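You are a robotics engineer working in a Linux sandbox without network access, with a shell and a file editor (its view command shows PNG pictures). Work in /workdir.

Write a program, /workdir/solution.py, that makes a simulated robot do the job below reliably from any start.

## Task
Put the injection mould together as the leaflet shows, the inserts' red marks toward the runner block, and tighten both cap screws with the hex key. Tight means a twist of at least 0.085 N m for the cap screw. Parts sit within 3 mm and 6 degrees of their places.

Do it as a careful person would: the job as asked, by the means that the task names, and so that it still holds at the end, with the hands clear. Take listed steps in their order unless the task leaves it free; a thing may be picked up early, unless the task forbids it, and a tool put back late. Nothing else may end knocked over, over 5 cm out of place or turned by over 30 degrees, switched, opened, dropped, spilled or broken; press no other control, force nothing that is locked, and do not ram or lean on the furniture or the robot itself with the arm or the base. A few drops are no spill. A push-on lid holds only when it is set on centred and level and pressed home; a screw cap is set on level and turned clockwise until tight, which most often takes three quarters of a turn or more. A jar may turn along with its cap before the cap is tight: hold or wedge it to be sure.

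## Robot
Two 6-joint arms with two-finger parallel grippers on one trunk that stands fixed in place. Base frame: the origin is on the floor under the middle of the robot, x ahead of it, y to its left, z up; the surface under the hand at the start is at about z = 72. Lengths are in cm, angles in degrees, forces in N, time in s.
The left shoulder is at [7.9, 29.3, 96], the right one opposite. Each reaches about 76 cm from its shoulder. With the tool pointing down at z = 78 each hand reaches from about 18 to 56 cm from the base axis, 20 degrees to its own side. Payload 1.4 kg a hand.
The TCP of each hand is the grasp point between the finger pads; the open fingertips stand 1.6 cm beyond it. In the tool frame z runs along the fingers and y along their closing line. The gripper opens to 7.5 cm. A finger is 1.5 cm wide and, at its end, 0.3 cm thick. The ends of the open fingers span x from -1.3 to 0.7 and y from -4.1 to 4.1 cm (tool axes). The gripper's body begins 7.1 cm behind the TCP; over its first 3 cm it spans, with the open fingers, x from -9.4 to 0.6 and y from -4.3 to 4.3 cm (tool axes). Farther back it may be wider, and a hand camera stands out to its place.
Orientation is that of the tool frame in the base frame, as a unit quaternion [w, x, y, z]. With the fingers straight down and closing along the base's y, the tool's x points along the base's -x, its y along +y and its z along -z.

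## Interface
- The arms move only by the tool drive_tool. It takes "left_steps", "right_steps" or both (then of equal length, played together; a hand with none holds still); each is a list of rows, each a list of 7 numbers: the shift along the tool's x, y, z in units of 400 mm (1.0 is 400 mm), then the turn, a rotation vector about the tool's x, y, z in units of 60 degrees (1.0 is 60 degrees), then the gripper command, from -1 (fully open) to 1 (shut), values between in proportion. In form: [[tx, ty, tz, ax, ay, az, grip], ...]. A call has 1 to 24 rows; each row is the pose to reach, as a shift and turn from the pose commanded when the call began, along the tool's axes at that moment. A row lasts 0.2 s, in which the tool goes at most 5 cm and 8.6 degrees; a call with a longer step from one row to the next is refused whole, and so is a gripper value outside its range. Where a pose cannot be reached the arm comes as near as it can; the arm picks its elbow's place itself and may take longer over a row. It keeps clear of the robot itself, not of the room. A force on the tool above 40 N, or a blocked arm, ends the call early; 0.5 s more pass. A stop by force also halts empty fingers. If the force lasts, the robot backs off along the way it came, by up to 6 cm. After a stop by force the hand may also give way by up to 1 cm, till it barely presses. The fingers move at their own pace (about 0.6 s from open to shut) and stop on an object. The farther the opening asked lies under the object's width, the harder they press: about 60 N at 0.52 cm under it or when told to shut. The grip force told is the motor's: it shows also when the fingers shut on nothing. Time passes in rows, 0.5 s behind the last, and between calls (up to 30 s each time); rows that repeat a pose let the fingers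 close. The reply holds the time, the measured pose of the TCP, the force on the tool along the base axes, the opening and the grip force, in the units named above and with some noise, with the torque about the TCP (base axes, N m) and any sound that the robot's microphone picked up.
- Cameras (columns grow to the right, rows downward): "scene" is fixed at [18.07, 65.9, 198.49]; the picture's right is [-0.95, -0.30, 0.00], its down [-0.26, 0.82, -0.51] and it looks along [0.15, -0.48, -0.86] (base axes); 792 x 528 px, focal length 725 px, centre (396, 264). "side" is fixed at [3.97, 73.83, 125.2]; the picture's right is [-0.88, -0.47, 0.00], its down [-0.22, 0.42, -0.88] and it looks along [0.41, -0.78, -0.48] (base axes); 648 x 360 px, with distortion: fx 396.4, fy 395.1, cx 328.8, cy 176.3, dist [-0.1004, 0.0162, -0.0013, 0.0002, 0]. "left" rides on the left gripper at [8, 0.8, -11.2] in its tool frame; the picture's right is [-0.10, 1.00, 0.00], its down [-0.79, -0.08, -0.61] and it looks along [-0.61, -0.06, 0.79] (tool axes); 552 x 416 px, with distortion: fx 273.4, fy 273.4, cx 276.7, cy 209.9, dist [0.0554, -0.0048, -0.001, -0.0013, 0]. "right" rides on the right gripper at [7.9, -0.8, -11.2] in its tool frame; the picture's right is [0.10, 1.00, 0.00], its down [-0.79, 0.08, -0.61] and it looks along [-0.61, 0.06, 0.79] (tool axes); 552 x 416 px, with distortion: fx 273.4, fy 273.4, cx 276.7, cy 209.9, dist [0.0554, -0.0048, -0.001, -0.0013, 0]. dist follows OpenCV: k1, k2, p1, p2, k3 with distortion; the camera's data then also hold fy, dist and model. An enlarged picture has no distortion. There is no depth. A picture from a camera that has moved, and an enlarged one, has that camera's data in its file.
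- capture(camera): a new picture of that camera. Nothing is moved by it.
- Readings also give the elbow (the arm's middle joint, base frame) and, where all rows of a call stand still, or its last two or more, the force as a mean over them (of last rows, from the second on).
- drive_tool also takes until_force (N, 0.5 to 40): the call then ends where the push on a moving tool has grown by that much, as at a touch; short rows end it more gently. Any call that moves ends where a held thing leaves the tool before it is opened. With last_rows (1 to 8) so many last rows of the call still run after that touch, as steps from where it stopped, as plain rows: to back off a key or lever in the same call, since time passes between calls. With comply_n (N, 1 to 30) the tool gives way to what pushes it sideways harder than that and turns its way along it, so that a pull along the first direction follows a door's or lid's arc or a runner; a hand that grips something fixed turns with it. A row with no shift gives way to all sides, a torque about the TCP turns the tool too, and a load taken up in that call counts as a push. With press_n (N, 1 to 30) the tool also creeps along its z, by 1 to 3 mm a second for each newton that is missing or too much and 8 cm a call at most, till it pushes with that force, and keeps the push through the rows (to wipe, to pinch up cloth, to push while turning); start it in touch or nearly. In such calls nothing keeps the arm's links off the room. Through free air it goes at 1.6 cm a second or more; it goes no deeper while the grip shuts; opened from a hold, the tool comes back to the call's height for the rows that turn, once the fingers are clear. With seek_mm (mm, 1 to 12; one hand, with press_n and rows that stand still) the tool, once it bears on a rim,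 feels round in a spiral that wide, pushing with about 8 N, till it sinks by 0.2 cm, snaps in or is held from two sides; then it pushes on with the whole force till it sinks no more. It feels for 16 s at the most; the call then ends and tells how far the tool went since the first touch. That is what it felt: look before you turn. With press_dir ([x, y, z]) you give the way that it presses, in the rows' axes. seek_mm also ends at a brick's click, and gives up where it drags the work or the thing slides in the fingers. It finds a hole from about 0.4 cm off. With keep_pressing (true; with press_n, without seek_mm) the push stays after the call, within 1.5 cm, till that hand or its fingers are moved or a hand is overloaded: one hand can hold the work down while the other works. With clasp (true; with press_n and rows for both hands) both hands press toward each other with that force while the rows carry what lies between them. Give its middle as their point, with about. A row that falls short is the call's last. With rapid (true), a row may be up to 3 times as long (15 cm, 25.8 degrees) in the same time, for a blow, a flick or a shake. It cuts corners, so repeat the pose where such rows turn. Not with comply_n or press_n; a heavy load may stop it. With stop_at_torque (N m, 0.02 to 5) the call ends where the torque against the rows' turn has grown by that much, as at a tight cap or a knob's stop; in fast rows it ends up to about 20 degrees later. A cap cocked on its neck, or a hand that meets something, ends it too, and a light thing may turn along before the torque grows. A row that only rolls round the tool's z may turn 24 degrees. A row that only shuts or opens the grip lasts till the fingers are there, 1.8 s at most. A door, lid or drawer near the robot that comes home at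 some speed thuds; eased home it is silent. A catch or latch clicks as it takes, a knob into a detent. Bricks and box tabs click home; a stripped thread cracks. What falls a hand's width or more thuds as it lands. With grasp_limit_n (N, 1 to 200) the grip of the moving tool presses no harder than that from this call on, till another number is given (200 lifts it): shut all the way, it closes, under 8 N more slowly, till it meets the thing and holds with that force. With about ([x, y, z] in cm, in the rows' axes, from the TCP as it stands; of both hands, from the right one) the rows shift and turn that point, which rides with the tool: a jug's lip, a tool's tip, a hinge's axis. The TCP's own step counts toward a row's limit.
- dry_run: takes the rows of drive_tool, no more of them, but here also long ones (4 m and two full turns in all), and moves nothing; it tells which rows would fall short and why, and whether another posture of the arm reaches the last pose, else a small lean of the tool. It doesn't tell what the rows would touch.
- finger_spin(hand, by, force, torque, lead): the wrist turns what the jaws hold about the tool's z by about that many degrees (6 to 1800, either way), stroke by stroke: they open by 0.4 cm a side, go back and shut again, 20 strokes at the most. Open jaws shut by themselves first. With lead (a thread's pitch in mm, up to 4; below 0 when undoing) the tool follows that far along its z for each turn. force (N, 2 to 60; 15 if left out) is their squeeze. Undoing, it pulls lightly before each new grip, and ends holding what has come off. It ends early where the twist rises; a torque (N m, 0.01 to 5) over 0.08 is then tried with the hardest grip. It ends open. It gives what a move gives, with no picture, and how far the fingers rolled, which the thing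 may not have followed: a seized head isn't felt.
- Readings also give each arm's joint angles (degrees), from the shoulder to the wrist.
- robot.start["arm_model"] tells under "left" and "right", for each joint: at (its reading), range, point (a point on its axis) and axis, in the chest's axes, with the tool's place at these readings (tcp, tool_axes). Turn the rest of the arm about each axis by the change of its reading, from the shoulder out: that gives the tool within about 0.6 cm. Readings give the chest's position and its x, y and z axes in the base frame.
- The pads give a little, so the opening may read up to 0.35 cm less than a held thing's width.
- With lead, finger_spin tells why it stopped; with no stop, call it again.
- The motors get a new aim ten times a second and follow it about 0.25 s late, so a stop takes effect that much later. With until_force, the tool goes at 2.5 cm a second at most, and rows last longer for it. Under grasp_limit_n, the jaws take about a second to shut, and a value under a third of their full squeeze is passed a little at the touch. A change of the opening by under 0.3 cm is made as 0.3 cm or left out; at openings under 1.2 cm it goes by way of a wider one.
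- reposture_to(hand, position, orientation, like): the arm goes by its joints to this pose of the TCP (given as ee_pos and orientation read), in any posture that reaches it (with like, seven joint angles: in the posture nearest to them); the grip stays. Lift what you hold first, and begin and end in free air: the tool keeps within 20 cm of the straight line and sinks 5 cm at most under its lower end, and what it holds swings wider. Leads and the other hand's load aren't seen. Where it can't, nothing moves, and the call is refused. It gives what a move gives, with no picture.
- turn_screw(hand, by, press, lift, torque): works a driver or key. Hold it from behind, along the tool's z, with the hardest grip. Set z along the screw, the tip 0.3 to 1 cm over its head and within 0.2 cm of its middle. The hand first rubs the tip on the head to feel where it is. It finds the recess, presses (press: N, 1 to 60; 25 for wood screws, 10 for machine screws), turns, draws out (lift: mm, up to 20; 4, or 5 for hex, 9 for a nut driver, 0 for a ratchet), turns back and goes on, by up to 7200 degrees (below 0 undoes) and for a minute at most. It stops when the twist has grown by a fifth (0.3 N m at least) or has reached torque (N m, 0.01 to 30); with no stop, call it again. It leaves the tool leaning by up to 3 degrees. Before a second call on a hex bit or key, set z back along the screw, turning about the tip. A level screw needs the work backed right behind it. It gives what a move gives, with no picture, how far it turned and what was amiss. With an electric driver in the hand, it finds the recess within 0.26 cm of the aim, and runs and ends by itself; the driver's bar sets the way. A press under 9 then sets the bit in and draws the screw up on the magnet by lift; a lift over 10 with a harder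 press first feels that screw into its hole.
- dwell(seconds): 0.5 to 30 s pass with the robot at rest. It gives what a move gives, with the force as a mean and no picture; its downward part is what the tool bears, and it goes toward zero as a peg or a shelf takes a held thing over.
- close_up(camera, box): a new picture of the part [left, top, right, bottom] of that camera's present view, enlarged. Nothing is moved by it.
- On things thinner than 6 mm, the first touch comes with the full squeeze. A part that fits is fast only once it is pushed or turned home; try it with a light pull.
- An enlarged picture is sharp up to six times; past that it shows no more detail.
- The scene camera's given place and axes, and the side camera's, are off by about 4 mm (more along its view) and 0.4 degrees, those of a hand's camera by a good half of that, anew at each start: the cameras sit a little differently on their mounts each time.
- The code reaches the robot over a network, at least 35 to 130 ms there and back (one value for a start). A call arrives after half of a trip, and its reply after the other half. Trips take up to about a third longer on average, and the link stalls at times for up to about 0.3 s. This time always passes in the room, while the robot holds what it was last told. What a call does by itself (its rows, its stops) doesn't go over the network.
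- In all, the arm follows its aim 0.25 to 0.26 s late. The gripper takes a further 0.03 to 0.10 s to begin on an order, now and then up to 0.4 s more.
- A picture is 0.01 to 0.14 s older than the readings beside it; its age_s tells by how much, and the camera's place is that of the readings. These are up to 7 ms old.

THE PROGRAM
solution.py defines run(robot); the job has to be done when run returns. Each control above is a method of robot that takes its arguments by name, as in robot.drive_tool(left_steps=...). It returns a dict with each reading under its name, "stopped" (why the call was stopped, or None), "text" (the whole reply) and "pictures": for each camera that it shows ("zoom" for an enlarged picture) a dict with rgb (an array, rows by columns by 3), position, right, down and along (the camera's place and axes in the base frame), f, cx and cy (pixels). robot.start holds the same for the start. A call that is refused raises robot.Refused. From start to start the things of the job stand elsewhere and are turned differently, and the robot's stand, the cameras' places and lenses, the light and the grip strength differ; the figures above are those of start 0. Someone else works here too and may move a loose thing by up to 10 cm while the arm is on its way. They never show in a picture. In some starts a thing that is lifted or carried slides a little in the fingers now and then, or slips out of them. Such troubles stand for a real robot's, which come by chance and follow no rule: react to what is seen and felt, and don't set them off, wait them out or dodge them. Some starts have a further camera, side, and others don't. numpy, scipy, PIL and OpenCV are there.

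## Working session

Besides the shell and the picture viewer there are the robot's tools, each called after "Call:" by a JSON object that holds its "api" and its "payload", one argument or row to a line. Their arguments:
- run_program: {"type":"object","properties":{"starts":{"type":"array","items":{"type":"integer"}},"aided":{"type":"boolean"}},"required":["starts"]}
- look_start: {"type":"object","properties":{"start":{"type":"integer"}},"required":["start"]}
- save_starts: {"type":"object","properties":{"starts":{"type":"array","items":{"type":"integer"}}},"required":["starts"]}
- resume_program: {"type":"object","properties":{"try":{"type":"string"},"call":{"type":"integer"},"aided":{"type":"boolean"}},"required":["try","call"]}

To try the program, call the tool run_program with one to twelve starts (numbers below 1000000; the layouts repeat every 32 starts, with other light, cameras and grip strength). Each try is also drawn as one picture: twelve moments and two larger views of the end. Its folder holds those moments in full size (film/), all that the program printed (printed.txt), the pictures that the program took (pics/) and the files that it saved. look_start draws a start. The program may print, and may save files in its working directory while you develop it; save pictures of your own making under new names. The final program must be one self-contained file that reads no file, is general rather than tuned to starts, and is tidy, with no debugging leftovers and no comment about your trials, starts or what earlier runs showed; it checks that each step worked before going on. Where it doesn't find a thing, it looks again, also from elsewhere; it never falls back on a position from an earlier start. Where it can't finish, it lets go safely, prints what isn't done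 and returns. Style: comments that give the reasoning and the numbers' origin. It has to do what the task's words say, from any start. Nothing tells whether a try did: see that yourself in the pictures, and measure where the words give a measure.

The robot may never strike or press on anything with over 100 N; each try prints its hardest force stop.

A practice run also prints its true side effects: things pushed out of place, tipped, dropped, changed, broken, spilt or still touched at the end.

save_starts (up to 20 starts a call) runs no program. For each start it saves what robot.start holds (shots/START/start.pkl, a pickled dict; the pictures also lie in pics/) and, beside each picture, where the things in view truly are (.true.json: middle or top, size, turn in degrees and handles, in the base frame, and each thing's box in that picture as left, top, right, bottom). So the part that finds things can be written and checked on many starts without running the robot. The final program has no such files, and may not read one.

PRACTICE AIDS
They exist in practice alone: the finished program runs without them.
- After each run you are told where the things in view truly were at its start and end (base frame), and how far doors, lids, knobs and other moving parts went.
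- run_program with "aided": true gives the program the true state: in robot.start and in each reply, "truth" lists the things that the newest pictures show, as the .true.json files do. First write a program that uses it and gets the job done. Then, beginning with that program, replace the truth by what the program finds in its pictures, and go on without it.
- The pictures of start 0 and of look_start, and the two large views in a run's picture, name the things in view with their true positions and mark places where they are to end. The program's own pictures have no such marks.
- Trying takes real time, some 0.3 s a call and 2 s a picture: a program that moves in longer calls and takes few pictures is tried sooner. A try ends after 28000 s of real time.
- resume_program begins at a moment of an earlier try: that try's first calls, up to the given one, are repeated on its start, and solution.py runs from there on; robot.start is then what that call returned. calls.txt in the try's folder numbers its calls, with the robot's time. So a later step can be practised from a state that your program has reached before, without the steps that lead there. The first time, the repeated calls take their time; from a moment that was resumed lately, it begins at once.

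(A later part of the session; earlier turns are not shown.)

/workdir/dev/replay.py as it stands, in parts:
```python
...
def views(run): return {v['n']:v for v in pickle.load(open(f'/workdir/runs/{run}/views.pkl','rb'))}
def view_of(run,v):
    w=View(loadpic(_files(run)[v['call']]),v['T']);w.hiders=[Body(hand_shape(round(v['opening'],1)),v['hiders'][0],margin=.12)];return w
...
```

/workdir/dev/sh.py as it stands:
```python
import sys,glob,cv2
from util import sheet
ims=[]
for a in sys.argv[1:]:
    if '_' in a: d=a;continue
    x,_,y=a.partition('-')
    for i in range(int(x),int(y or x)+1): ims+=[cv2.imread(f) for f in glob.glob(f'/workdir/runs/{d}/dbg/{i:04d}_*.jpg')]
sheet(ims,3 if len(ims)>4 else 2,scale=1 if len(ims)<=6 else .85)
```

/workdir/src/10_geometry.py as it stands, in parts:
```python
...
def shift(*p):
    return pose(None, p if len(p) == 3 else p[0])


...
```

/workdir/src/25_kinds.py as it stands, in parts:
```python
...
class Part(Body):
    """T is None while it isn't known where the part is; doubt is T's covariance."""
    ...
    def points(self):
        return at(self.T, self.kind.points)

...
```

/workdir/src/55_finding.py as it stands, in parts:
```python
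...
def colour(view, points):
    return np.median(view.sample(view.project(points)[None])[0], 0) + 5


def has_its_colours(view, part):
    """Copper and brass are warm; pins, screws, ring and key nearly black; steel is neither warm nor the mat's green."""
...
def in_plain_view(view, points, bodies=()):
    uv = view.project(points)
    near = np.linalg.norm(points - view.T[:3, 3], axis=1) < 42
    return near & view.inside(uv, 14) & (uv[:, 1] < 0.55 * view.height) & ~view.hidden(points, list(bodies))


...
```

View /tmp/a.png

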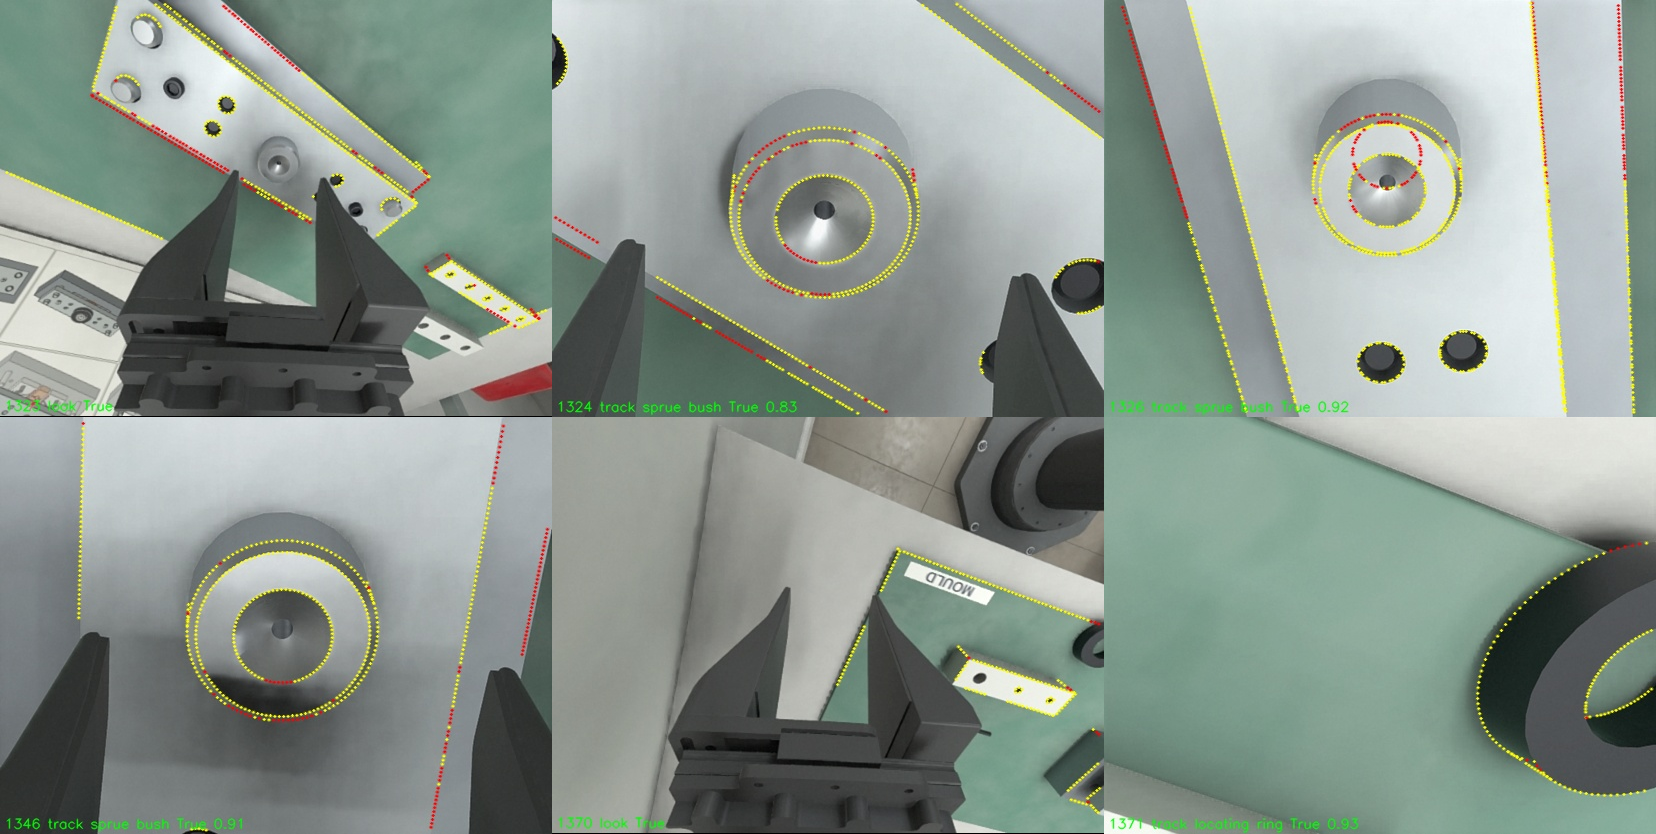

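```bash
cd /workdir; cat dev/replay.py; ./p - <<'E'
import sys; sys.path.insert(0,'/workdir/dev')
from lib import *
from replay import *
run='040_start26'
V=views(run)
ring=Part(RING,shift(-14.3,-19.4,0))
out=[]
for v in V:
    if v['kind'] is None and v['n']<1000:
        view=view_of(run,v)
        pts=ring.points()
        f=in_plain_view(view,pts).mean()
        if f>0.3:
            inside = np.concatenate([s.centre + k * (s.corners - s.centre) for s in ring.shape.solids for k in (0.2, 0.5, 0.8)])
            print(v['n'],round(f,2),colour(view,at(ring.T,inside)),np.median(view.rgb[::8,::8]),has_its_colours(view,ring)); out.append(v['n'])
print(out)
E
```

```text
from lib import *
from util import loadpic
import functools
@functools.lru_cache(None)
def _files(run):
    calls=[int(l.split()[0]) for l in open(f'/workdir/runs/{run}/calls.txt') if 'capture' in l or 'close_up' in l]
    fs=sorted([f for f in glob.glob(f'/workdir/runs/{run}/pics/*.png') if '/000_' not in f],key=lambda f:int(f.split('/')[-1].split('_')[0]))
    return dict(zip(calls,fs))
def views(run): return {v['n']:v for v in pickle.load(open(f'/workdir/runs/{run}/views.pkl','rb'))}
def view_of(run,v):
    w=View(loadpic(_files(run)[v['call']]),v['T']);w.hiders=[Body(hand_shape(round(v['opening'],1)),v['hiders'][0],margin=.12)];return w
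fix=[Body(s(),np.eye(4)) for s in (mat_shape,racks_shape,bolster_shape)];fix[0].margin=-.15
KINDS={k.name:k for k in PARTS}Traceback (most recent call last):
  File "<stdin>", line 9, in <module>
TypeError: 'int' object is not subscriptable
```

```bash
cd /workdir; ./p - <<'E'
import sys; sys.path.insert(0,'/workdir/dev')
from lib import *
from replay import *
run='040_start26'
V=views(run)
ring=Part(RING,shift(-14.3,-19.4,0))
out=[]
for v in V.values():
    if v['kind'] is None and v['n']<1000 or v['n']==1613:
        view=view_of(run,v)
        pts=ring.points()
        f=in_plain_view(view,pts).mean()
        if f>0.3:
            inside = np.concatenate([s.centre + k * (s.corners - s.centre) for s in ring.shape.solids for k in (0.2, 0.5, 0.8)])
            print(v['n'],round(f,2),colour(view,at(ring.T,inside)),np.median(view.rgb[::8,::8]),has_its_colours(view,ring)); out.append(v['n'])
print(out)
E
```

```text
366 1.0 [ 93.09  97.64 100.73] 97.0 False
730 1.0 [110.26 115.14 119.4 ] 121.0 False
848 1.0 [120.64 125.94 130.85] 93.0 False
855 0.36 [45.12 48.62 49.37] 110.0 True
865 0.45 [59.86 65.18 64.64] 82.0 False
878 0.98 [128.27 134.   139.1 ] 131.0 False
890 1.0 [101.5  106.57 110.51] 106.0 False
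896 1.0 [68.23 72.21 74.07] 90.0 False
903 1.0 [84.81 88.59 91.84] 119.0 False
1613 0.57 [ 98.42 102.65 106.65] 119.0 False
[366, 730, 848, 855, 865, 878, 890, 896, 903, 1613]
```

```bash
cd /workdir; ./p dev/sh.py 040_start26 366 848 878 896 903 1613
```

```text
(no output)
```

View /tmp/a.png

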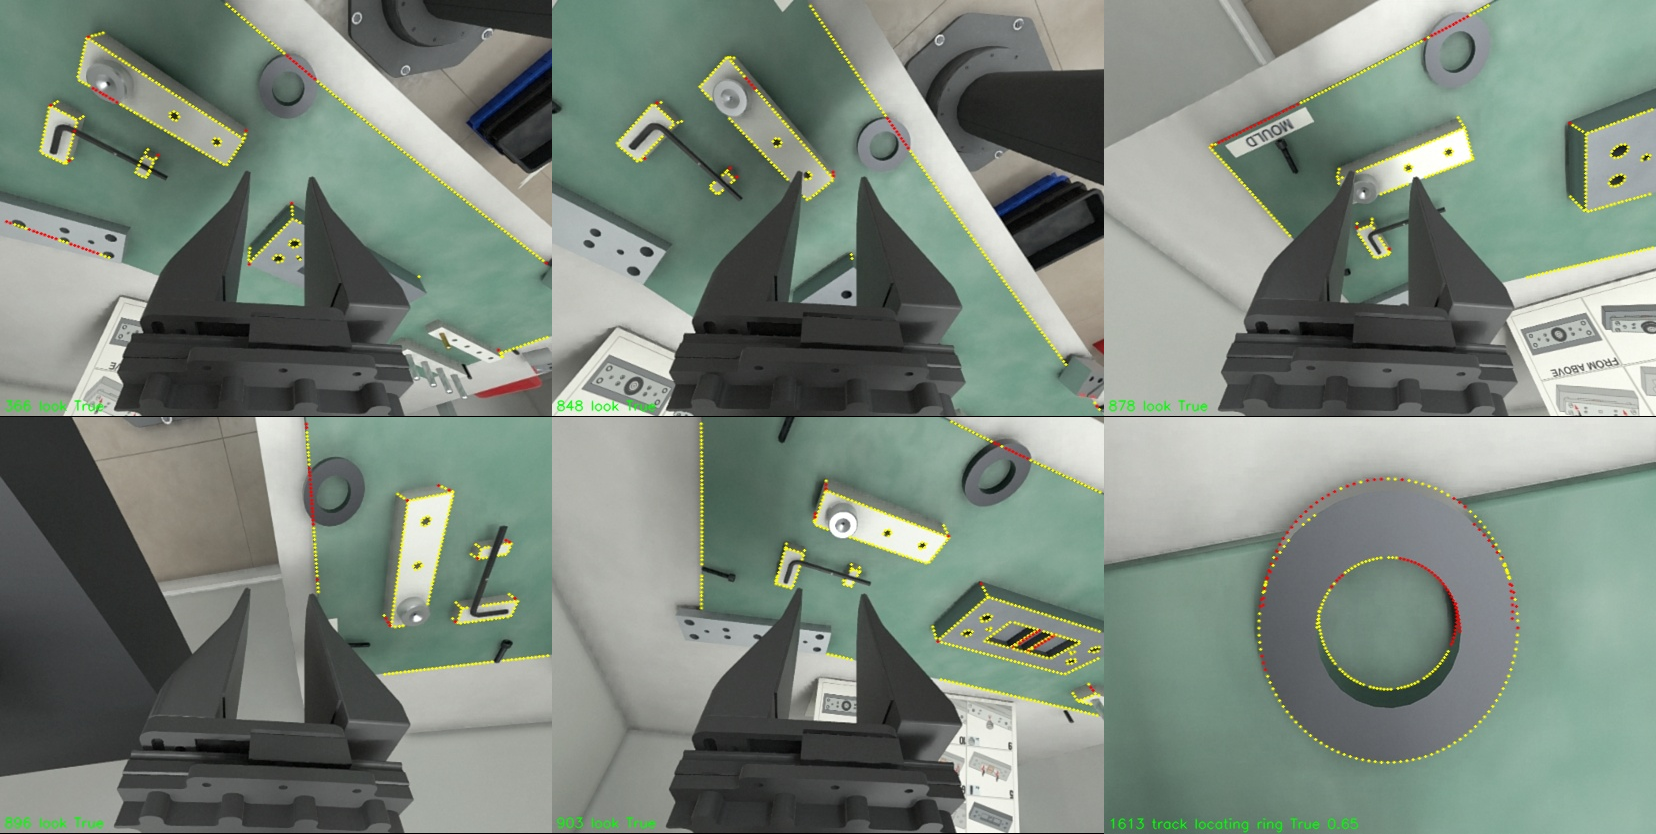

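```bash
cd /workdir; grep -n "PART\|=== STEP\|PRINT\|second_look\|PLAN cap" runs/040_start27/log.txt | cut -c1-200| tail -42; awk '/=== STEP 15/,0' runs/040_start27/log.txt | grep -v "certainty" | cut -c1-200 | head -50
```

```text
442:PART runner block [-14.41  42.81   1.19] [ 0.09  0.01 -0.01] 1 0 0
443:PART cavity insert [-15.16  19.69   1.2 ] [ 0.04 -0.01  0.  ] 0 0 0
444:PART cavity insert [-11.27   9.68   1.2 ] [ 0.03 -0.02  0.  ] 0 0 0
445:PART core pin [-0.55 47.8   0.4 ] [ 0.05  0.   -0.1 ] 0 0 0
446:PART core pin [16.83 45.3   0.4 ] [ 0.03  0.   -0.1 ] 0 0 0
447:PART core pin [19.24 32.58  0.4 ] [ 0.04 -0.02 -0.1 ] 0 0 0
448:PART core pin [13.81  6.72  1.2 ] [ 0.01  0.02 -0.1 ] 0 0 0
449:PART guide pillar [ 9.48 30.    3.2 ] [-0.02  0.    0.  ] 0 0 0
450:PART guide pillar [ 9.47 34.5   3.2 ] [-0.03 -0.   -0.  ] 0 0 0
451:PART guide pillar [ 9.49 38.99  3.2 ] [-0.01 -0.01 -0.  ] 0 0 0
452:PART guide pillar [ 9.49 25.5   3.2 ] [-0.01 -0.   -0.  ] 0 0 0
453:PART mould plate [ 12.65 -35.8    0.72] [-0.05 -0.    0.02] 0 0 0
454:PART cap screw [ -9.74 -19.8    0.4 ] [0.06 0.   0.  ] 85 85 0
455:PART cap screw [  4.02 -37.97   0.4 ] [ 13.82 -18.17   0.  ] 85 85 0
456:PART sprue bush [ -7.48 -30.54   2.52] [ 0.02 -0.04 -0.08] 0 0 0
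457:PART locating ring [ -3.51 -49.    -0.25] [-0.01 -0.2   0.05] 0 0 0
459:=== STEP 1 fitting a brass sprue pin t 275.5 call 152 cpu 31
513:=== STEP 2 fitting a runner block t 325.1 call 194 cpu 33
632:=== STEP 3 fitting a cavity insert t 443.9 call 292 cpu 38
678:=== STEP 4 fitting a cavity insert t 484.2 call 327 cpu 40
725:=== STEP 5 fitting a core pin t 533.9 call 366 cpu 42
772:=== STEP 6 fitting a core pin t 574.0 call 399 cpu 45
866:=== STEP 7 fitting a core pin t 673.4 call 477 cpu 51
871:PRINT no free way for the left arm
880:> second_look core pin
987:=== STEP 8 fitting a core pin t 799.1 call 568 cpu 61
1045:=== STEP 9 fitting a guide pillar t 881.4 call 624 cpu 65
1099:=== STEP 10 fitting a guide pillar t 929.4 call 664 cpu 67
1143:=== STEP 11 fitting a guide pillar t 973.3 call 698 cpu 69
1186:=== STEP 12 fitting a guide pillar t 1017.5 call 731 cpu 71
1231:=== STEP 13 fitting a mould plate t 1064.5 call 766 cpu 73
1294:=== STEP 14 fitting a cap screw t 1129.9 call 812 cpu 76
1295:PLAN cap screw [ -9.74 -19.8    0.4 ] None
1296:PLAN cap screw [  4.02 -37.97   0.4 ] [('right', 10, 23, (2.8, 2.8), array([-11.6 ,  32.92,   0.24]), ''), ('right', 0, 45, (2.8, 2.8), array([ 0. , -7. ,  3.3]), '')]
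1320:PLAN cap screw [ -9.74 -19.8    0.4 ] None
1321:PLAN cap screw [-10.13  31.86   0.35] [('right', 0, 47, (2.8, 2.8), array([ 0. , -7. ,  3.3]), '')]
1368:=== STEP 15 fitting a cap screw t 1224.6 call 881 cpu 84
1369:PLAN cap screw [ -9.74 -19.8    0.4 ] None
1453:> second_look cap screw
1470:PLAN cap screw [ -9.6  -19.87   0.4 ] None
1471:PRINT the cap screw is out of reach
1473:PRINT Not done: fitting a cap screw; running the cap screws down; fitting a sprue bush; fitting a locating ring; tightening a cap screw; tightening a cap screw; laying the hex key on its rests
=== STEP 15 fitting a cap screw t 1224.6 call 881 cpu 84
PLAN cap screw [ -9.74 -19.8    0.4 ] None
> search
    follow 14 [-46.65  -9.74 -16.97  32.16  40.66 -45.07] err [-0.27  0.19 -0.15 -0.05  0.05  0.27] tip [ 0.03 -0.15 -0.04]
  look #642 right t=1231.7 ok=True 389/404 [ 0.15 -0.12  0.08 -0.2  -0.1   0.02]
  track #643 cap screw True 0.77/140 [ 0.21  0.09  0.04  1.92 -0.05  0.16]
  track #644 cap screw True 0.65/139 [-0.01  0.04 -0.    0.14 -0.09  0.01]
  track #645 cap screw False 0.29/149 [0. 0. 0. 0. 0. 0.]
  track #646 cap screw False 0.27/129 [0. 0. 0. 0. 0. 0.]
  track #647 cap screw False 0.30/134 [0. 0. 0. 0. 0. 0.]
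  track #648 cap screw False 0.24/135 [0. 0. 0. 0. 0. 0.]
  track #649 cap screw False 0.36/102 [0. 0. 0. 0. 0. 0.]
  track #650 cap screw False 0.41/94 [0. 0. 0. 0. 0. 0.]
  track #651 cap screw False 0.13/90 [0. 0. 0. 0. 0. 0.]
  track #652 cap screw False 0.18/102 [0. 0. 0. 0. 0. 0.]
  track #653 cap screw False 0.13/109 [0. 0. 0. 0. 0. 0.]
  track #654 cap screw True 0.52/108 [-0.29 -0.32  0.12  3.76 -0.16  0.3 ]
  track #655 cap screw True 0.52/151 [ 0.01  0.01 -0.06  0.17  0.06  0.01]
  track #656 cap screw False 0.14/159 [0. 0. 0. 0. 0. 0.]
  track #657 cap screw False 0.14/148 [0. 0. 0. 0. 0. 0.]
  track #658 cap screw False 0.18/143 [0. 0. 0. 0. 0. 0.]
  track #659 cap screw False 0.24/139 [0. 0. 0. 0. 0. 0.]
  track #660 cap screw False 0.10/156 [0. 0. 0. 0. 0. 0.]
  track #661 cap screw False 0.22/152 [0. 0. 0. 0. 0. 0.]
  track #662 cap screw False 0.27/144 [0. 0. 0. 0. 0. 0.]
  track #663 cap screw False 0.18/144 [0. 0. 0. 0. 0. 0.]
  track #664 cap screw False 0.30/120 [0. 0. 0. 0. 0. 0.]
  track #665 cap screw False 0.20/127 [0. 0. 0. 0. 0. 0.]
  track #666 cap screw False 0.16/161 [0. 0. 0. 0. 0. 0.]
  track #667 cap screw False 0.10/162 [0. 0. 0. 0. 0. 0.]
  track #668 cap screw False 0.08/156 [0. 0. 0. 0. 0. 0.]
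  track #669 cap screw False 0.15/158 [0. 0. 0. 0. 0. 0.]
  track #670 cap screw False 0.12/163 [0. 0. 0. 0. 0. 0.]
  track #671 cap screw False 0.18/153 [0. 0. 0. 0. 0. 0.]
  track #672 cap screw False 0.21/102 [0. 0. 0. 0. 0. 0.]
  track #673 cap screw False 0.19/103 [0. 0. 0. 0. 0. 0.]
  track #674 cap screw False 0.20/103 [0. 0. 0. 0. 0. 0.]
  track #675 cap screw False 0.11/147 [0. 0. 0. 0. 0. 0.]
  track #676 cap screw False 0.16/161 [0. 0. 0. 0. 0. 0.]
  track #677 cap screw False 0.20/157 [0. 0. 0. 0. 0. 0.]
  track #678 cap screw False 0.19/154 [0. 0. 0. 0. 0. 0.]
  track #679 cap screw False 0.49/65 [0. 0. 0. 0. 0. 0.]
  track #680 cap screw True 0.57/61 [ 0.07  0.07  0.01  0.67 -0.39  0.05]
  track #681 cap screw False 0.37/102 [0. 0. 0. 0. 0. 0.]
  track #682 cap screw True 0.52/62 [ 0.02 -0.14 -0.03 -2.04 -0.02 -0.16]
  track #683 cap screw False 0.32/105 [0. 0. 0. 0. 0. 0.]
  track #684 cap screw False 0.13/156 [0. 0. 0. 0. 0. 0.]
    follow 6 [12.86  7.67 -6.55  5.83 -9.87  1.49] err [-0.3   0.11  0.03 -0.03  0.24  0.41] tip [-0.05 -0.09 -0.09]
  look #685 right t=1236.6 ok=True 337/360 [-0.18 -0.08 -0.05  0.1  -0.05 -0.13]
  track #686 cap screw True 0.63/148 [ 0.32  0.03  0.04  2.01 -0.63  0.16]
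```

```bash
cd /workdir; awk '/=== STEP 3/,/=== STEP 5/' runs/040_start5/log.txt | grep -v "follow\|jerk" | cut -c1-200 | head -190
```

```text
=== STEP 3 fitting a cavity insert t 425.7 call 353 cpu 68
PLAN cavity insert [ 0.35 50.27  0.4 ] [('left', 35, 15, (np.float64(6.0), np.float64(6.0)), array([-11.,  14.,   0.]), ''), ('right', 60, 0, (np.float64(6.000000000000001), np.float64(6.0000000000000
PLAN cavity insert [-5.78 21.36  1.2 ] [('right', 60, 0, (np.float64(6.000000000000001), np.float64(6.000000000000001)), array([ 0. , -3.6,  1.6]), '')]
> take cavity insert
  look #1082 right t=430.9 ok=True 310/320 [ 0.02 -0.14  0.03  0.03  0.06 -0.09]
  track #1083 cavity insert True 0.89/442 [ 0.04 -0.02  0.03 -0.09 -0.13  0.07]
  track #1084 cavity insert True 0.89/483 [ 0.1   0.04  0.    0.11 -0.22  0.01]
  track #1085 cavity insert True 0.92/481 [ 0.   -0.07  0.01  0.04 -0.13  0.17]
  track #1086 cavity insert True 0.91/479 [-0.02  0.06  0.05  0.04 -0.17 -0.08]
  track #1087 cavity insert True 0.92/481 [-0.03  0.    0.01 -0.01 -0.13 -0.08]
  track #1088 cavity insert True 0.94/406 [0.   0.01 0.01 0.27 0.07 0.26]
  look #1089 right t=448.5 ok=True 305/305 [-0.18  0.12  0.   -0.28 -0.34  0.05]
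> seat
  look  right t=448.5 ok=True 250/250 [ 0.01 -0.   -0.   -0.   -0.12 -0.05]
  track #1090 cavity insert True 0.97/273 [0.01 0.01 0.02 0.2  0.05 0.3 ]
> line_up
  look  right t=450.4 ok=True 274/280 [0.08 0.06 0.04 0.01 0.05 0.15]
  track #1091 cavity insert True 0.97/273 [0.01 0.01 0.02 0.15 0.03 0.31]
  look  right t=451.6 ok=True 273/280 [-0.03 -0.08 -0.02  0.04 -0.05 -0.04]
  track #1092 cavity insert True 0.97/273 [0.01 0.01 0.02 0.23 0.06 0.26]
  look  right t=452.8 ok=True 275/281 [-0.02  0.01  0.01  0.   -0.04  0.  ]
  track #1093 cavity insert True 0.97/273 [0.01 0.01 0.01 0.22 0.05 0.26]
  look  right t=454.0 ok=True 277/283 [ 0.03  0.01 -0.   -0.02  0.02  0.02]
  track #1094 cavity insert True 0.97/274 [0.01 0.01 0.02 0.22 0.05 0.27]
< line_up [ 0.32 -3.52  3.42] [0.45 0.16] -90.0 [-1.2, 0.6, -3.5] t 454.0
> try_rim
< try_rim [-0.22 -3.56  1.74] [0.26 1.72] -89.5 [-0.2, -0.4, -0.4] t 461.2
  look  right t=461.2 ok=True 291/302 [ 0.03 -0.19 -0.14  0.05  0.04  0.1 ]
  track #1095 cavity insert True 0.98/224 [0.   0.01 0.02 0.25 0.14 0.26]
> press_down
< press_down [ 0.16 -3.49  1.77] [ 0.49 -0.56] -89.9 [3.8, -0.9, -3.7] t 464.2
  look  right t=464.2 ok=True 315/336 [ 0.09  0.17  0.1  -0.18 -0.03  0.17]
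  track #1096 cavity insert True 0.98/222 [-0.    0.01  0.02  0.15  0.19  0.27]
< seat [-0.02 -3.58  1.67] [ 0.56 -0.29] -90.1 [3.8, -0.9, -3.7] t 464.2
  look #1097 right t=468.4 ok=True 353/357 [-0.12  0.   -0.04  0.05  0.25 -0.31]
  look  right t=468.4 ok=True 283/302 [ 0.02 -0.01 -0.03 -0.07 -0.06  0.09]
  track #1098 cavity insert True 0.98/374 [-0.01 -0.02  0.05 -0.22  0.31 -0.18]
CHECKPOINT 3 call 391
=== STEP 4 fitting a cavity insert t 468.4 call 391 cpu 70
PLAN cavity insert [ 0.35 50.27  0.4 ] [('left', 59, 15, (np.float64(6.000000000000001), np.float64(6.000000000000001)), array([-9., 20.,  0.]), ''), ('right', 12, 0, (np.float64(6.0), np.float64(6.0)
> take cavity insert
  look #1099 left t=480.1 ok=True 241/245 [ 0.02 -0.06 -0.16  0.17  0.03  0.06]
  track #1100 cavity insert True 0.93/432 [ 0.02  0.02 -0.02 -0.03 -0.18  0.1 ]
  track #1101 cavity insert True 0.97/475 [ 0.    0.02  0.01 -0.06 -0.23 -0.13]
  track #1102 cavity insert True 0.99/471 [ 0.    0.    0.   -0.06 -0.19  0.09]
  track #1103 cavity insert True 0.99/473 [-0.01 -0.    0.01 -0.01 -0.21 -0.07]
  track #1104 cavity insert True 0.94/415 [ 0.   -0.    0.01 -0.14  0.04  0.13]
> lay_down
  look #1105 left t=495.9 ok=True 187/190 [ 0.02 -0.05  0.03 -0.15  0.14 -0.02]
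  track #1106 cavity insert True 0.96/415 [ 0.01 -0.    0.01 -0.13  0.04  0.11]
  look #1107 left t=498.4 ok=True 146/146 [-0.03 -0.03 -0.01 -0.   -0.01  0.01]
  look #1108 left t=503.5 ok=True 176/178 [ 0.04  0.1  -0.04 -0.06 -0.1  -0.07]
  track #1109 cavity insert True 0.92/476 [-0.04 -0.06  0.    0.14 -0.03 -0.08]
PLAN cavity insert [-9.19 20.18  1.2 ] [('right', 12, 0, (np.float64(6.0), np.float64(6.0)), array([0. , 3.6, 1.6]), '')]
> take cavity insert
  look #1110 right t=518.2 ok=True 173/183 [0.11 0.   0.07 0.18 0.08 0.07]
  track #1111 cavity insert False 0.10/442 [0. 0. 0. 0. 0. 0.]
  track #1112 cavity insert False 0.11/456 [0. 0. 0. 0. 0. 0.]
PRINT the cavity insert isn't where it was
> recover cavity insert
  look #1113 right t=519.2 ok=True 172/184 [ 0.01  0.02  0.02 -0.03  0.04 -0.06]
  track #1114 cavity insert True 0.74/465 [-0.01 -0.15  0.   -0.34 -0.9   0.42]
  track #1115 cavity insert True 0.74/465 [ 0.02 -0.01 -0.01 -0.33 -0.89 -0.  ]
    certainty cavity insert 0.00 match 0.74 [-10.87  25.56   1.19]
  track #1116 cavity insert True 0.74/459 [-0.12  0.15 -0.01  0.31  0.75  0.34]
  track #1117 cavity insert True 0.74/460 [-0.02  0.01 -0.01  0.3   0.75  0.  ]
    certainty cavity insert 0.00 match 0.74 [-10.88  25.56   1.19]
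  track #1118 cavity insert True 0.68/466 [-0.06 -0.12 -0.12 -0.7  -0.88  0.35]
  track #1119 cavity insert True 0.72/469 [-0.01 -0.01 -0.01 -0.67  0.31 -0.03]
    certainty cavity insert 0.00 match 0.72 [-10.87  25.56   1.19]
  track #1120 cavity insert True 0.87/303 [ 0.07 -0.   -0.1   0.7   0.84 -0.32]
  track #1121 cavity insert True 0.94/304 [-0.02 -0.02 -0.02 -0.24  0.8   0.02]
    certainty cavity insert 0.94 match 0.94 [-10.88  25.62   1.22]
  track #1122 cavity insert True 0.52/437 [-0.44  0.05 -0.15 -0.07  0.94  1.6 ]
  track #1123 cavity insert True 0.50/426 [-0.07 -0.    0.05  0.03  1.    2.55]
    certainty cavity insert 0.38 match 0.50 [-9.96 24.37  2.14]
  track #1124 cavity insert True 0.96/280 [ 0.01  0.07 -0.08 -0.86 -0.34 -0.32]
  track #1125 cavity insert True 0.96/278 [ 0.02 -0.02 -0.02 -0.87 -0.23  0.  ]
    certainty cavity insert 0.96 match 0.96 [-10.89  25.62   1.22]
> search
> second_look cavity insert
  look #1126 left t=533.5 ok=True 484/492 [-0.01 -0.1   0.13  0.2  -0.33  0.09]
  track #1127 cavity insert True 0.94/480 [-0.01  0.01  0.01  0.07 -0.03  0.07]
    certainty cavity insert 0.00 match 0.94 [-10.87  25.54   1.21]
  track #1128 cavity insert True 0.91/380 [-0.03 -0.08 -0.06 -0.41  0.24 -0.18]
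    certainty cavity insert 0.91 match 0.91 [-10.8   25.53   1.14]
  track #1129 cavity insert True 0.74/466 [ 0.01 -0.01 -0.01 -0.   -0.02  0.07]
    certainty cavity insert 0.00 match 0.74 [-10.87  25.55   1.2 ]
  track #1130 cavity insert True 0.71/382 [-0.06  0.   -0.01  0.43  0.76 -0.38]
    certainty cavity insert 0.00 match 0.71 [-10.82  25.55   1.2 ]
  track #1131 cavity insert True 0.74/459 [-0.01  0.01 -0.01  0.09  0.07  0.12]
    certainty cavity insert 0.00 match 0.74 [-10.88  25.56   1.19]
  track #1132 cavity insert True 0.69/387 [ 0.07 -0.01 -0.   -0.32 -0.63 -0.25]
    certainty cavity insert 0.00 match 0.69 [-10.82  25.55   1.2 ]
  track #1133 cavity insert True 0.68/469 [ 0.01 -0.01  0.01 -0.08 -0.08  0.11]
    certainty cavity insert 0.00 match 0.68 [-10.87  25.54   1.22]
  track #1134 cavity insert True 0.70/386 [-0.01  0.06 -0.    0.53  0.22 -0.24]
    certainty cavity insert 0.00 match 0.70 [-10.82  25.55   1.21]
  track #1135 cavity insert True 0.94/304 [ 0.  -0.  -0.  -0.1 -0.  -0.1]
    certainty cavity insert 0.94 match 0.94 [-10.87  25.57   1.28]
  track #1136 cavity insert True 0.83/196 [-0.04 -0.02 -0.    0.37 -0.58  0.25]
    certainty cavity insert 0.83 match 0.83 [-10.82  25.54   1.28]
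  track #1137 cavity insert True 0.96/310 [-0.   -0.   -0.    0.07  0.09 -0.12]
    certainty cavity insert 0.00 match 0.96 [-10.88  25.57   1.28]
  track #1138 cavity insert True 0.83/198 [-0.02  0.04 -0.   -0.59 -0.31  0.22]
    certainty cavity insert 0.83 match 0.83 [-10.82  25.54   1.28]
PLAN cavity insert [-10.87  25.57   1.2 ] [('right', 2, 30, (np.float64(6.0), np.float64(6.0)), array([-11.6 ,  11.96,   2.1 ]), 'skew'), ('left', 9, 45, (np.float64(6.0), np.float64(6.0)), array([-11
> take cavity insert
  look #1139 right t=547.0 ok=True 264/266 [-0.31 -0.   -0.    0.03 -0.39 -0.05]
  track #1140 cavity insert True 1.00/230 [-0.01 -0.   -0.1  -0.11  0.15  0.24]
  track #1141 cavity insert True 1.00/241 [-0.05 -0.01 -0.12 -0.16  0.24  0.07]
  track #1142 cavity insert True 1.00/242 [-0.   -0.   -0.14 -0.17  0.19 -0.  ]
  track #1143 cavity insert True 1.00/242 [-0.05 -0.06 -0.15 -0.19  0.19  0.1 ]
  track #1144 cavity insert True 1.00/241 [ 0.03  0.02 -0.15 -0.15  0.12 -0.06]
  track #1145 cavity insert True 0.99/176 [ 0.22 -0.01 -0.06 -0.05  0.39 -0.32]
> lay_down
  look #1146 right t=566.1 ok=True 242/267 [ 0.36  0.05 -0.01  0.06  0.59  0.22]
  track #1147 cavity insert True 0.96/176 [ 0.22 -0.01 -0.05 -0.04 -0.35 -0.32]
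  look #1148 right t=568.2 ok=True 152/174 [-0.06 -0.08 -0.02  0.07 -0.02 -0.33]
  look #1149 right t=573.8 ok=True 277/297 [-0.03  0.01 -0.05 -0.01 -0.11  0.1 ]
  track #1150 cavity insert True 0.88/276 [-0.   -0.01 -0.02  0.14 -0.05 -0.02]
PLAN cavity insert [-11.08  12.81   2.1 ] [('left', 9, 45, (np.float64(6.0), np.float64(6.0)), array([-11.,  13.,   0.]), ''), ('right', 12, 0, (np.float64(6.0), np.float64(6.0)), array([0. , 3.6, 1.6
> take cavity insert
  look #1151 left t=589.6 ok=True 427/442 [-0.01  0.05 -0.07 -0.06  0.16 -0.08]
  track #1152 cavity insert True 0.84/404 [ 0.03 -0.    0.01  0.06 -0.57  1.71]
  track #1153 cavity insert True 0.63/412 [-0.11  0.02 -0.02 -0.26 -1.41 -0.37]
  track #1154 cavity insert True 0.64/415 [-0.07  0.07 -0.03  0.35 -0.88  1.14]
  track #1155 cavity insert True 0.61/383 [-0.01  0.06  0.    0.61  0.07  1.51]
  track #1156 cavity insert True 0.61/387 [-0.07  0.02  0.02  0.33 -0.61  0.18]
> lay_down
  look #1157 left t=606.1 ok=True 326/361 [0.18 0.06 0.03 0.1  0.3  0.11]
  track #1158 cavity insert True 0.68/383 [ 0.04  0.06 -0.01  0.56  0.29  1.68]
  track #1159 cavity insert True 0.67/382 [ 0.05  0.06 -0.01  0.57  0.31  1.85]
  look #1160 left t=608.4 ok=True 382/424 [-0.03  0.01 -0.03  0.    0.19 -0.15]
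  look #1161 left t=613.5 ok=True 395/448 [-0.09 -0.03 -0.02  0.05 -0.32  0.1 ]
  track #1162 cavity insert True 0.67/446 [-0.   -0.02 -0.06  0.2  -1.5  -0.93]
PLAN cavity insert [-11.23  13.44   1.14] [('right', 12, 2, (np.float64(6.0), np.float64(6.0)), array([0. , 3.6, 1.6]), '')]
> take cavity insert
  look #1163 right t=625.5 ok=True 291/304 [-0.18 -0.05  0.12 -0.06 -0.26  0.04]
  track #1164 cavity insert True 0.59/444 [ 0.08 -0.01 -0.08 -0.14  1.17 -0.29]
  track #1165 cavity insert True 0.57/478 [ 0.08 -0.05 -0.11 -0.16  1.37 -0.17]
  track #1166 cavity insert True 0.61/478 [-0.03 -0.05 -0.09 -0.34  1.37  0.09]
  track #1167 cavity insert True 0.59/477 [ 0.04  0.02 -0.1  -0.22  1.34  0.  ]
  track #1168 cavity insert True 0.60/477 [ 0.06  0.   -0.14 -0.3   1.35 -0.08]
  track #1169 cavity insert True 0.59/475 [ 0.02 -0.06 -0.1  -0.37  1.39  0.05]
  track #1170 cavity insert True 0.58/478 [ 0.08  0.06 -0.09 -0.28  1.31 -0.05]
  track #1171 cavity insert True 0.57/402 [-0.01 -0.01 -0.01  0.03  0.03  0.07]
  track #1172 cavity insert True 0.57/401 [-0.   -0.   -0.02  0.05  0.05  0.08]
  look #1173 right t=646.4 ok=True 385/418 [ 0.03  0.09 -0.04 -0.31 -0.02  0.04]
> seat
  look  right t=646.4 ok=True 318/365 [-0.    0.   -0.   -0.03 -0.03 -0.01]
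  track #1174 cavity insert True 0.67/275 [-0.02 -0.01 -0.02 -0.01  0.05  0.1 ]
  track #1175 cavity insert True 0.67/276 [ 0.   -0.   -0.06  0.04  0.09  0.11]
> line_up
  look  right t=648.4 ok=True 470/515 [ 0.07 -0.03  0.03 -0.12 -0.04 -0.04]
  track #1176 cavity insert True 0.64/235 [-0.03 -0.01 -0.02  0.02  0.27  0.05]
  track #1177 cavity insert True 0.64/235 [-0.   -0.01 -0.07  0.04  0.36  0.06]
  look  right t=649.6 ok=True 436/478 [-0.01 -0.06  0.01 -0.14 -0.07 -0.04]
  track #1178 cavity insert True 0.69/276 [-0.02 -0.   -0.02  0.08  0.11  0.06]
  track #1179 cavity insert True 0.69/276 [-0.01 -0.   -0.05  0.1   0.15  0.07]
  look  right t=650.8 ok=True 452/492 [-0.02 -0.01 -0.01 -0.01 -0.01  0.04]
  track #1180 cavity insert True 0.69/276 [-0.02 -0.   -0.02  0.1   0.12  0.08]
  track #1181 cavity insert True 0.69/277 [-0.    0.   -0.05  0.17  0.17  0.11]
  look  right t=652.0 ok=True 457/500 [-0.05  0.04  0.01 -0.03  0.02 -0.11]
  track #1182 cavity insert True 0.69/276 [-0.02 -0.   -0.02  0.08  0.12  0.08]
  track #1183 cavity insert True 0.69/275 [-0.   -0.   -0.05  0.12  0.15  0.08]
< line_up [0.28 3.72 3.29] [0.28 0.72] 90.0 [-1.2, 0.0, -2.6] t 652.0
> try_rim
< try_rim [-0.08  3.68  2.49] [0.01 1.73] 90.1 [0.7, 0.9, 7.6] t 659.2
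  look  right t=659.2 ok=True 476/526 [ 0.1  -0.03 -0.18  0.04  0.1   0.08]
  track #1184 cavity insert True 0.63/232 [-0.03 -0.01 -0.02 -0.04  0.21 -0.  ]
  track #1185 cavity insert True 0.63/232 [-0.   -0.01 -0.06  0.    0.28  0.02]
> line_up
  look  right t=661.0 ok=True 491/526 [ 0.02  0.1   0.26 -0.19  0.06 -0.03]
  track #1186 cavity insert True 0.65/234 [-0.02 -0.01 -0.02  0.03  0.14  0.06]
  track #1187 cavity insert True 0.64/236 [ 0.   -0.   -0.06  0.1   0.21  0.11]
  look  right t=662.2 ok=True 473/500 [-0.05 -0.07 -0.07  0.09 -0.08 -0.02]
  track #1188 cavity insert True 0.67/276 [-0.02 -0.   -0.02  0.13  0.07  0.1 ]
  track #1189 cavity insert True 0.67/276 [ 0.    0.01 -0.06  0.2   0.1   0.14]
  look  right t=663.4 ok=True 468/508 [-0.04 -0.02 -0.    0.04 -0.06  0.05]
  track #1190 cavity insert True 0.68/276 [-0.02 -0.   -0.02  0.12  0.05  0.1 ]
  track #1191 cavity insert True 0.68/275 [ 0.    0.   -0.06  0.13  0.09  0.08]
< line_up [0.18 3.8  2.99] [0.6 1.2] 90.1 [-0.4, 0.4, -3.0] t 663.4
> try_rim
< try_rim [0.04 3.74 2.52] [0.43 1.68] 90.2 [-1.0, 0.0, 7.0] t 670.6
  look  right t=670.6 ok=True 472/525 [-0.   -0.   -0.2   0.11  0.03 -0.06]
  track #1192 cavity insert True 0.65/235 [-0.02 -0.   -0.02  0.06  0.12  0.07]
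  track #1193 cavity insert True 0.63/234 [-0.   -0.   -0.06  0.09  0.19  0.09]
> line_up
  look  right t=672.5 ok=True 436/470 [-0.03  0.14  0.26 -0.25  0.09 -0.11]
```

```bash
cd /workdir; ./p dev/sh.py 040_start5 1127 1128 1135 1136 1162 1171;  cp /tmp/a.png /tmp/b.png; ./p dev/sh.py 040_start27 642 644 685 686 
```

```text
(no output)
```

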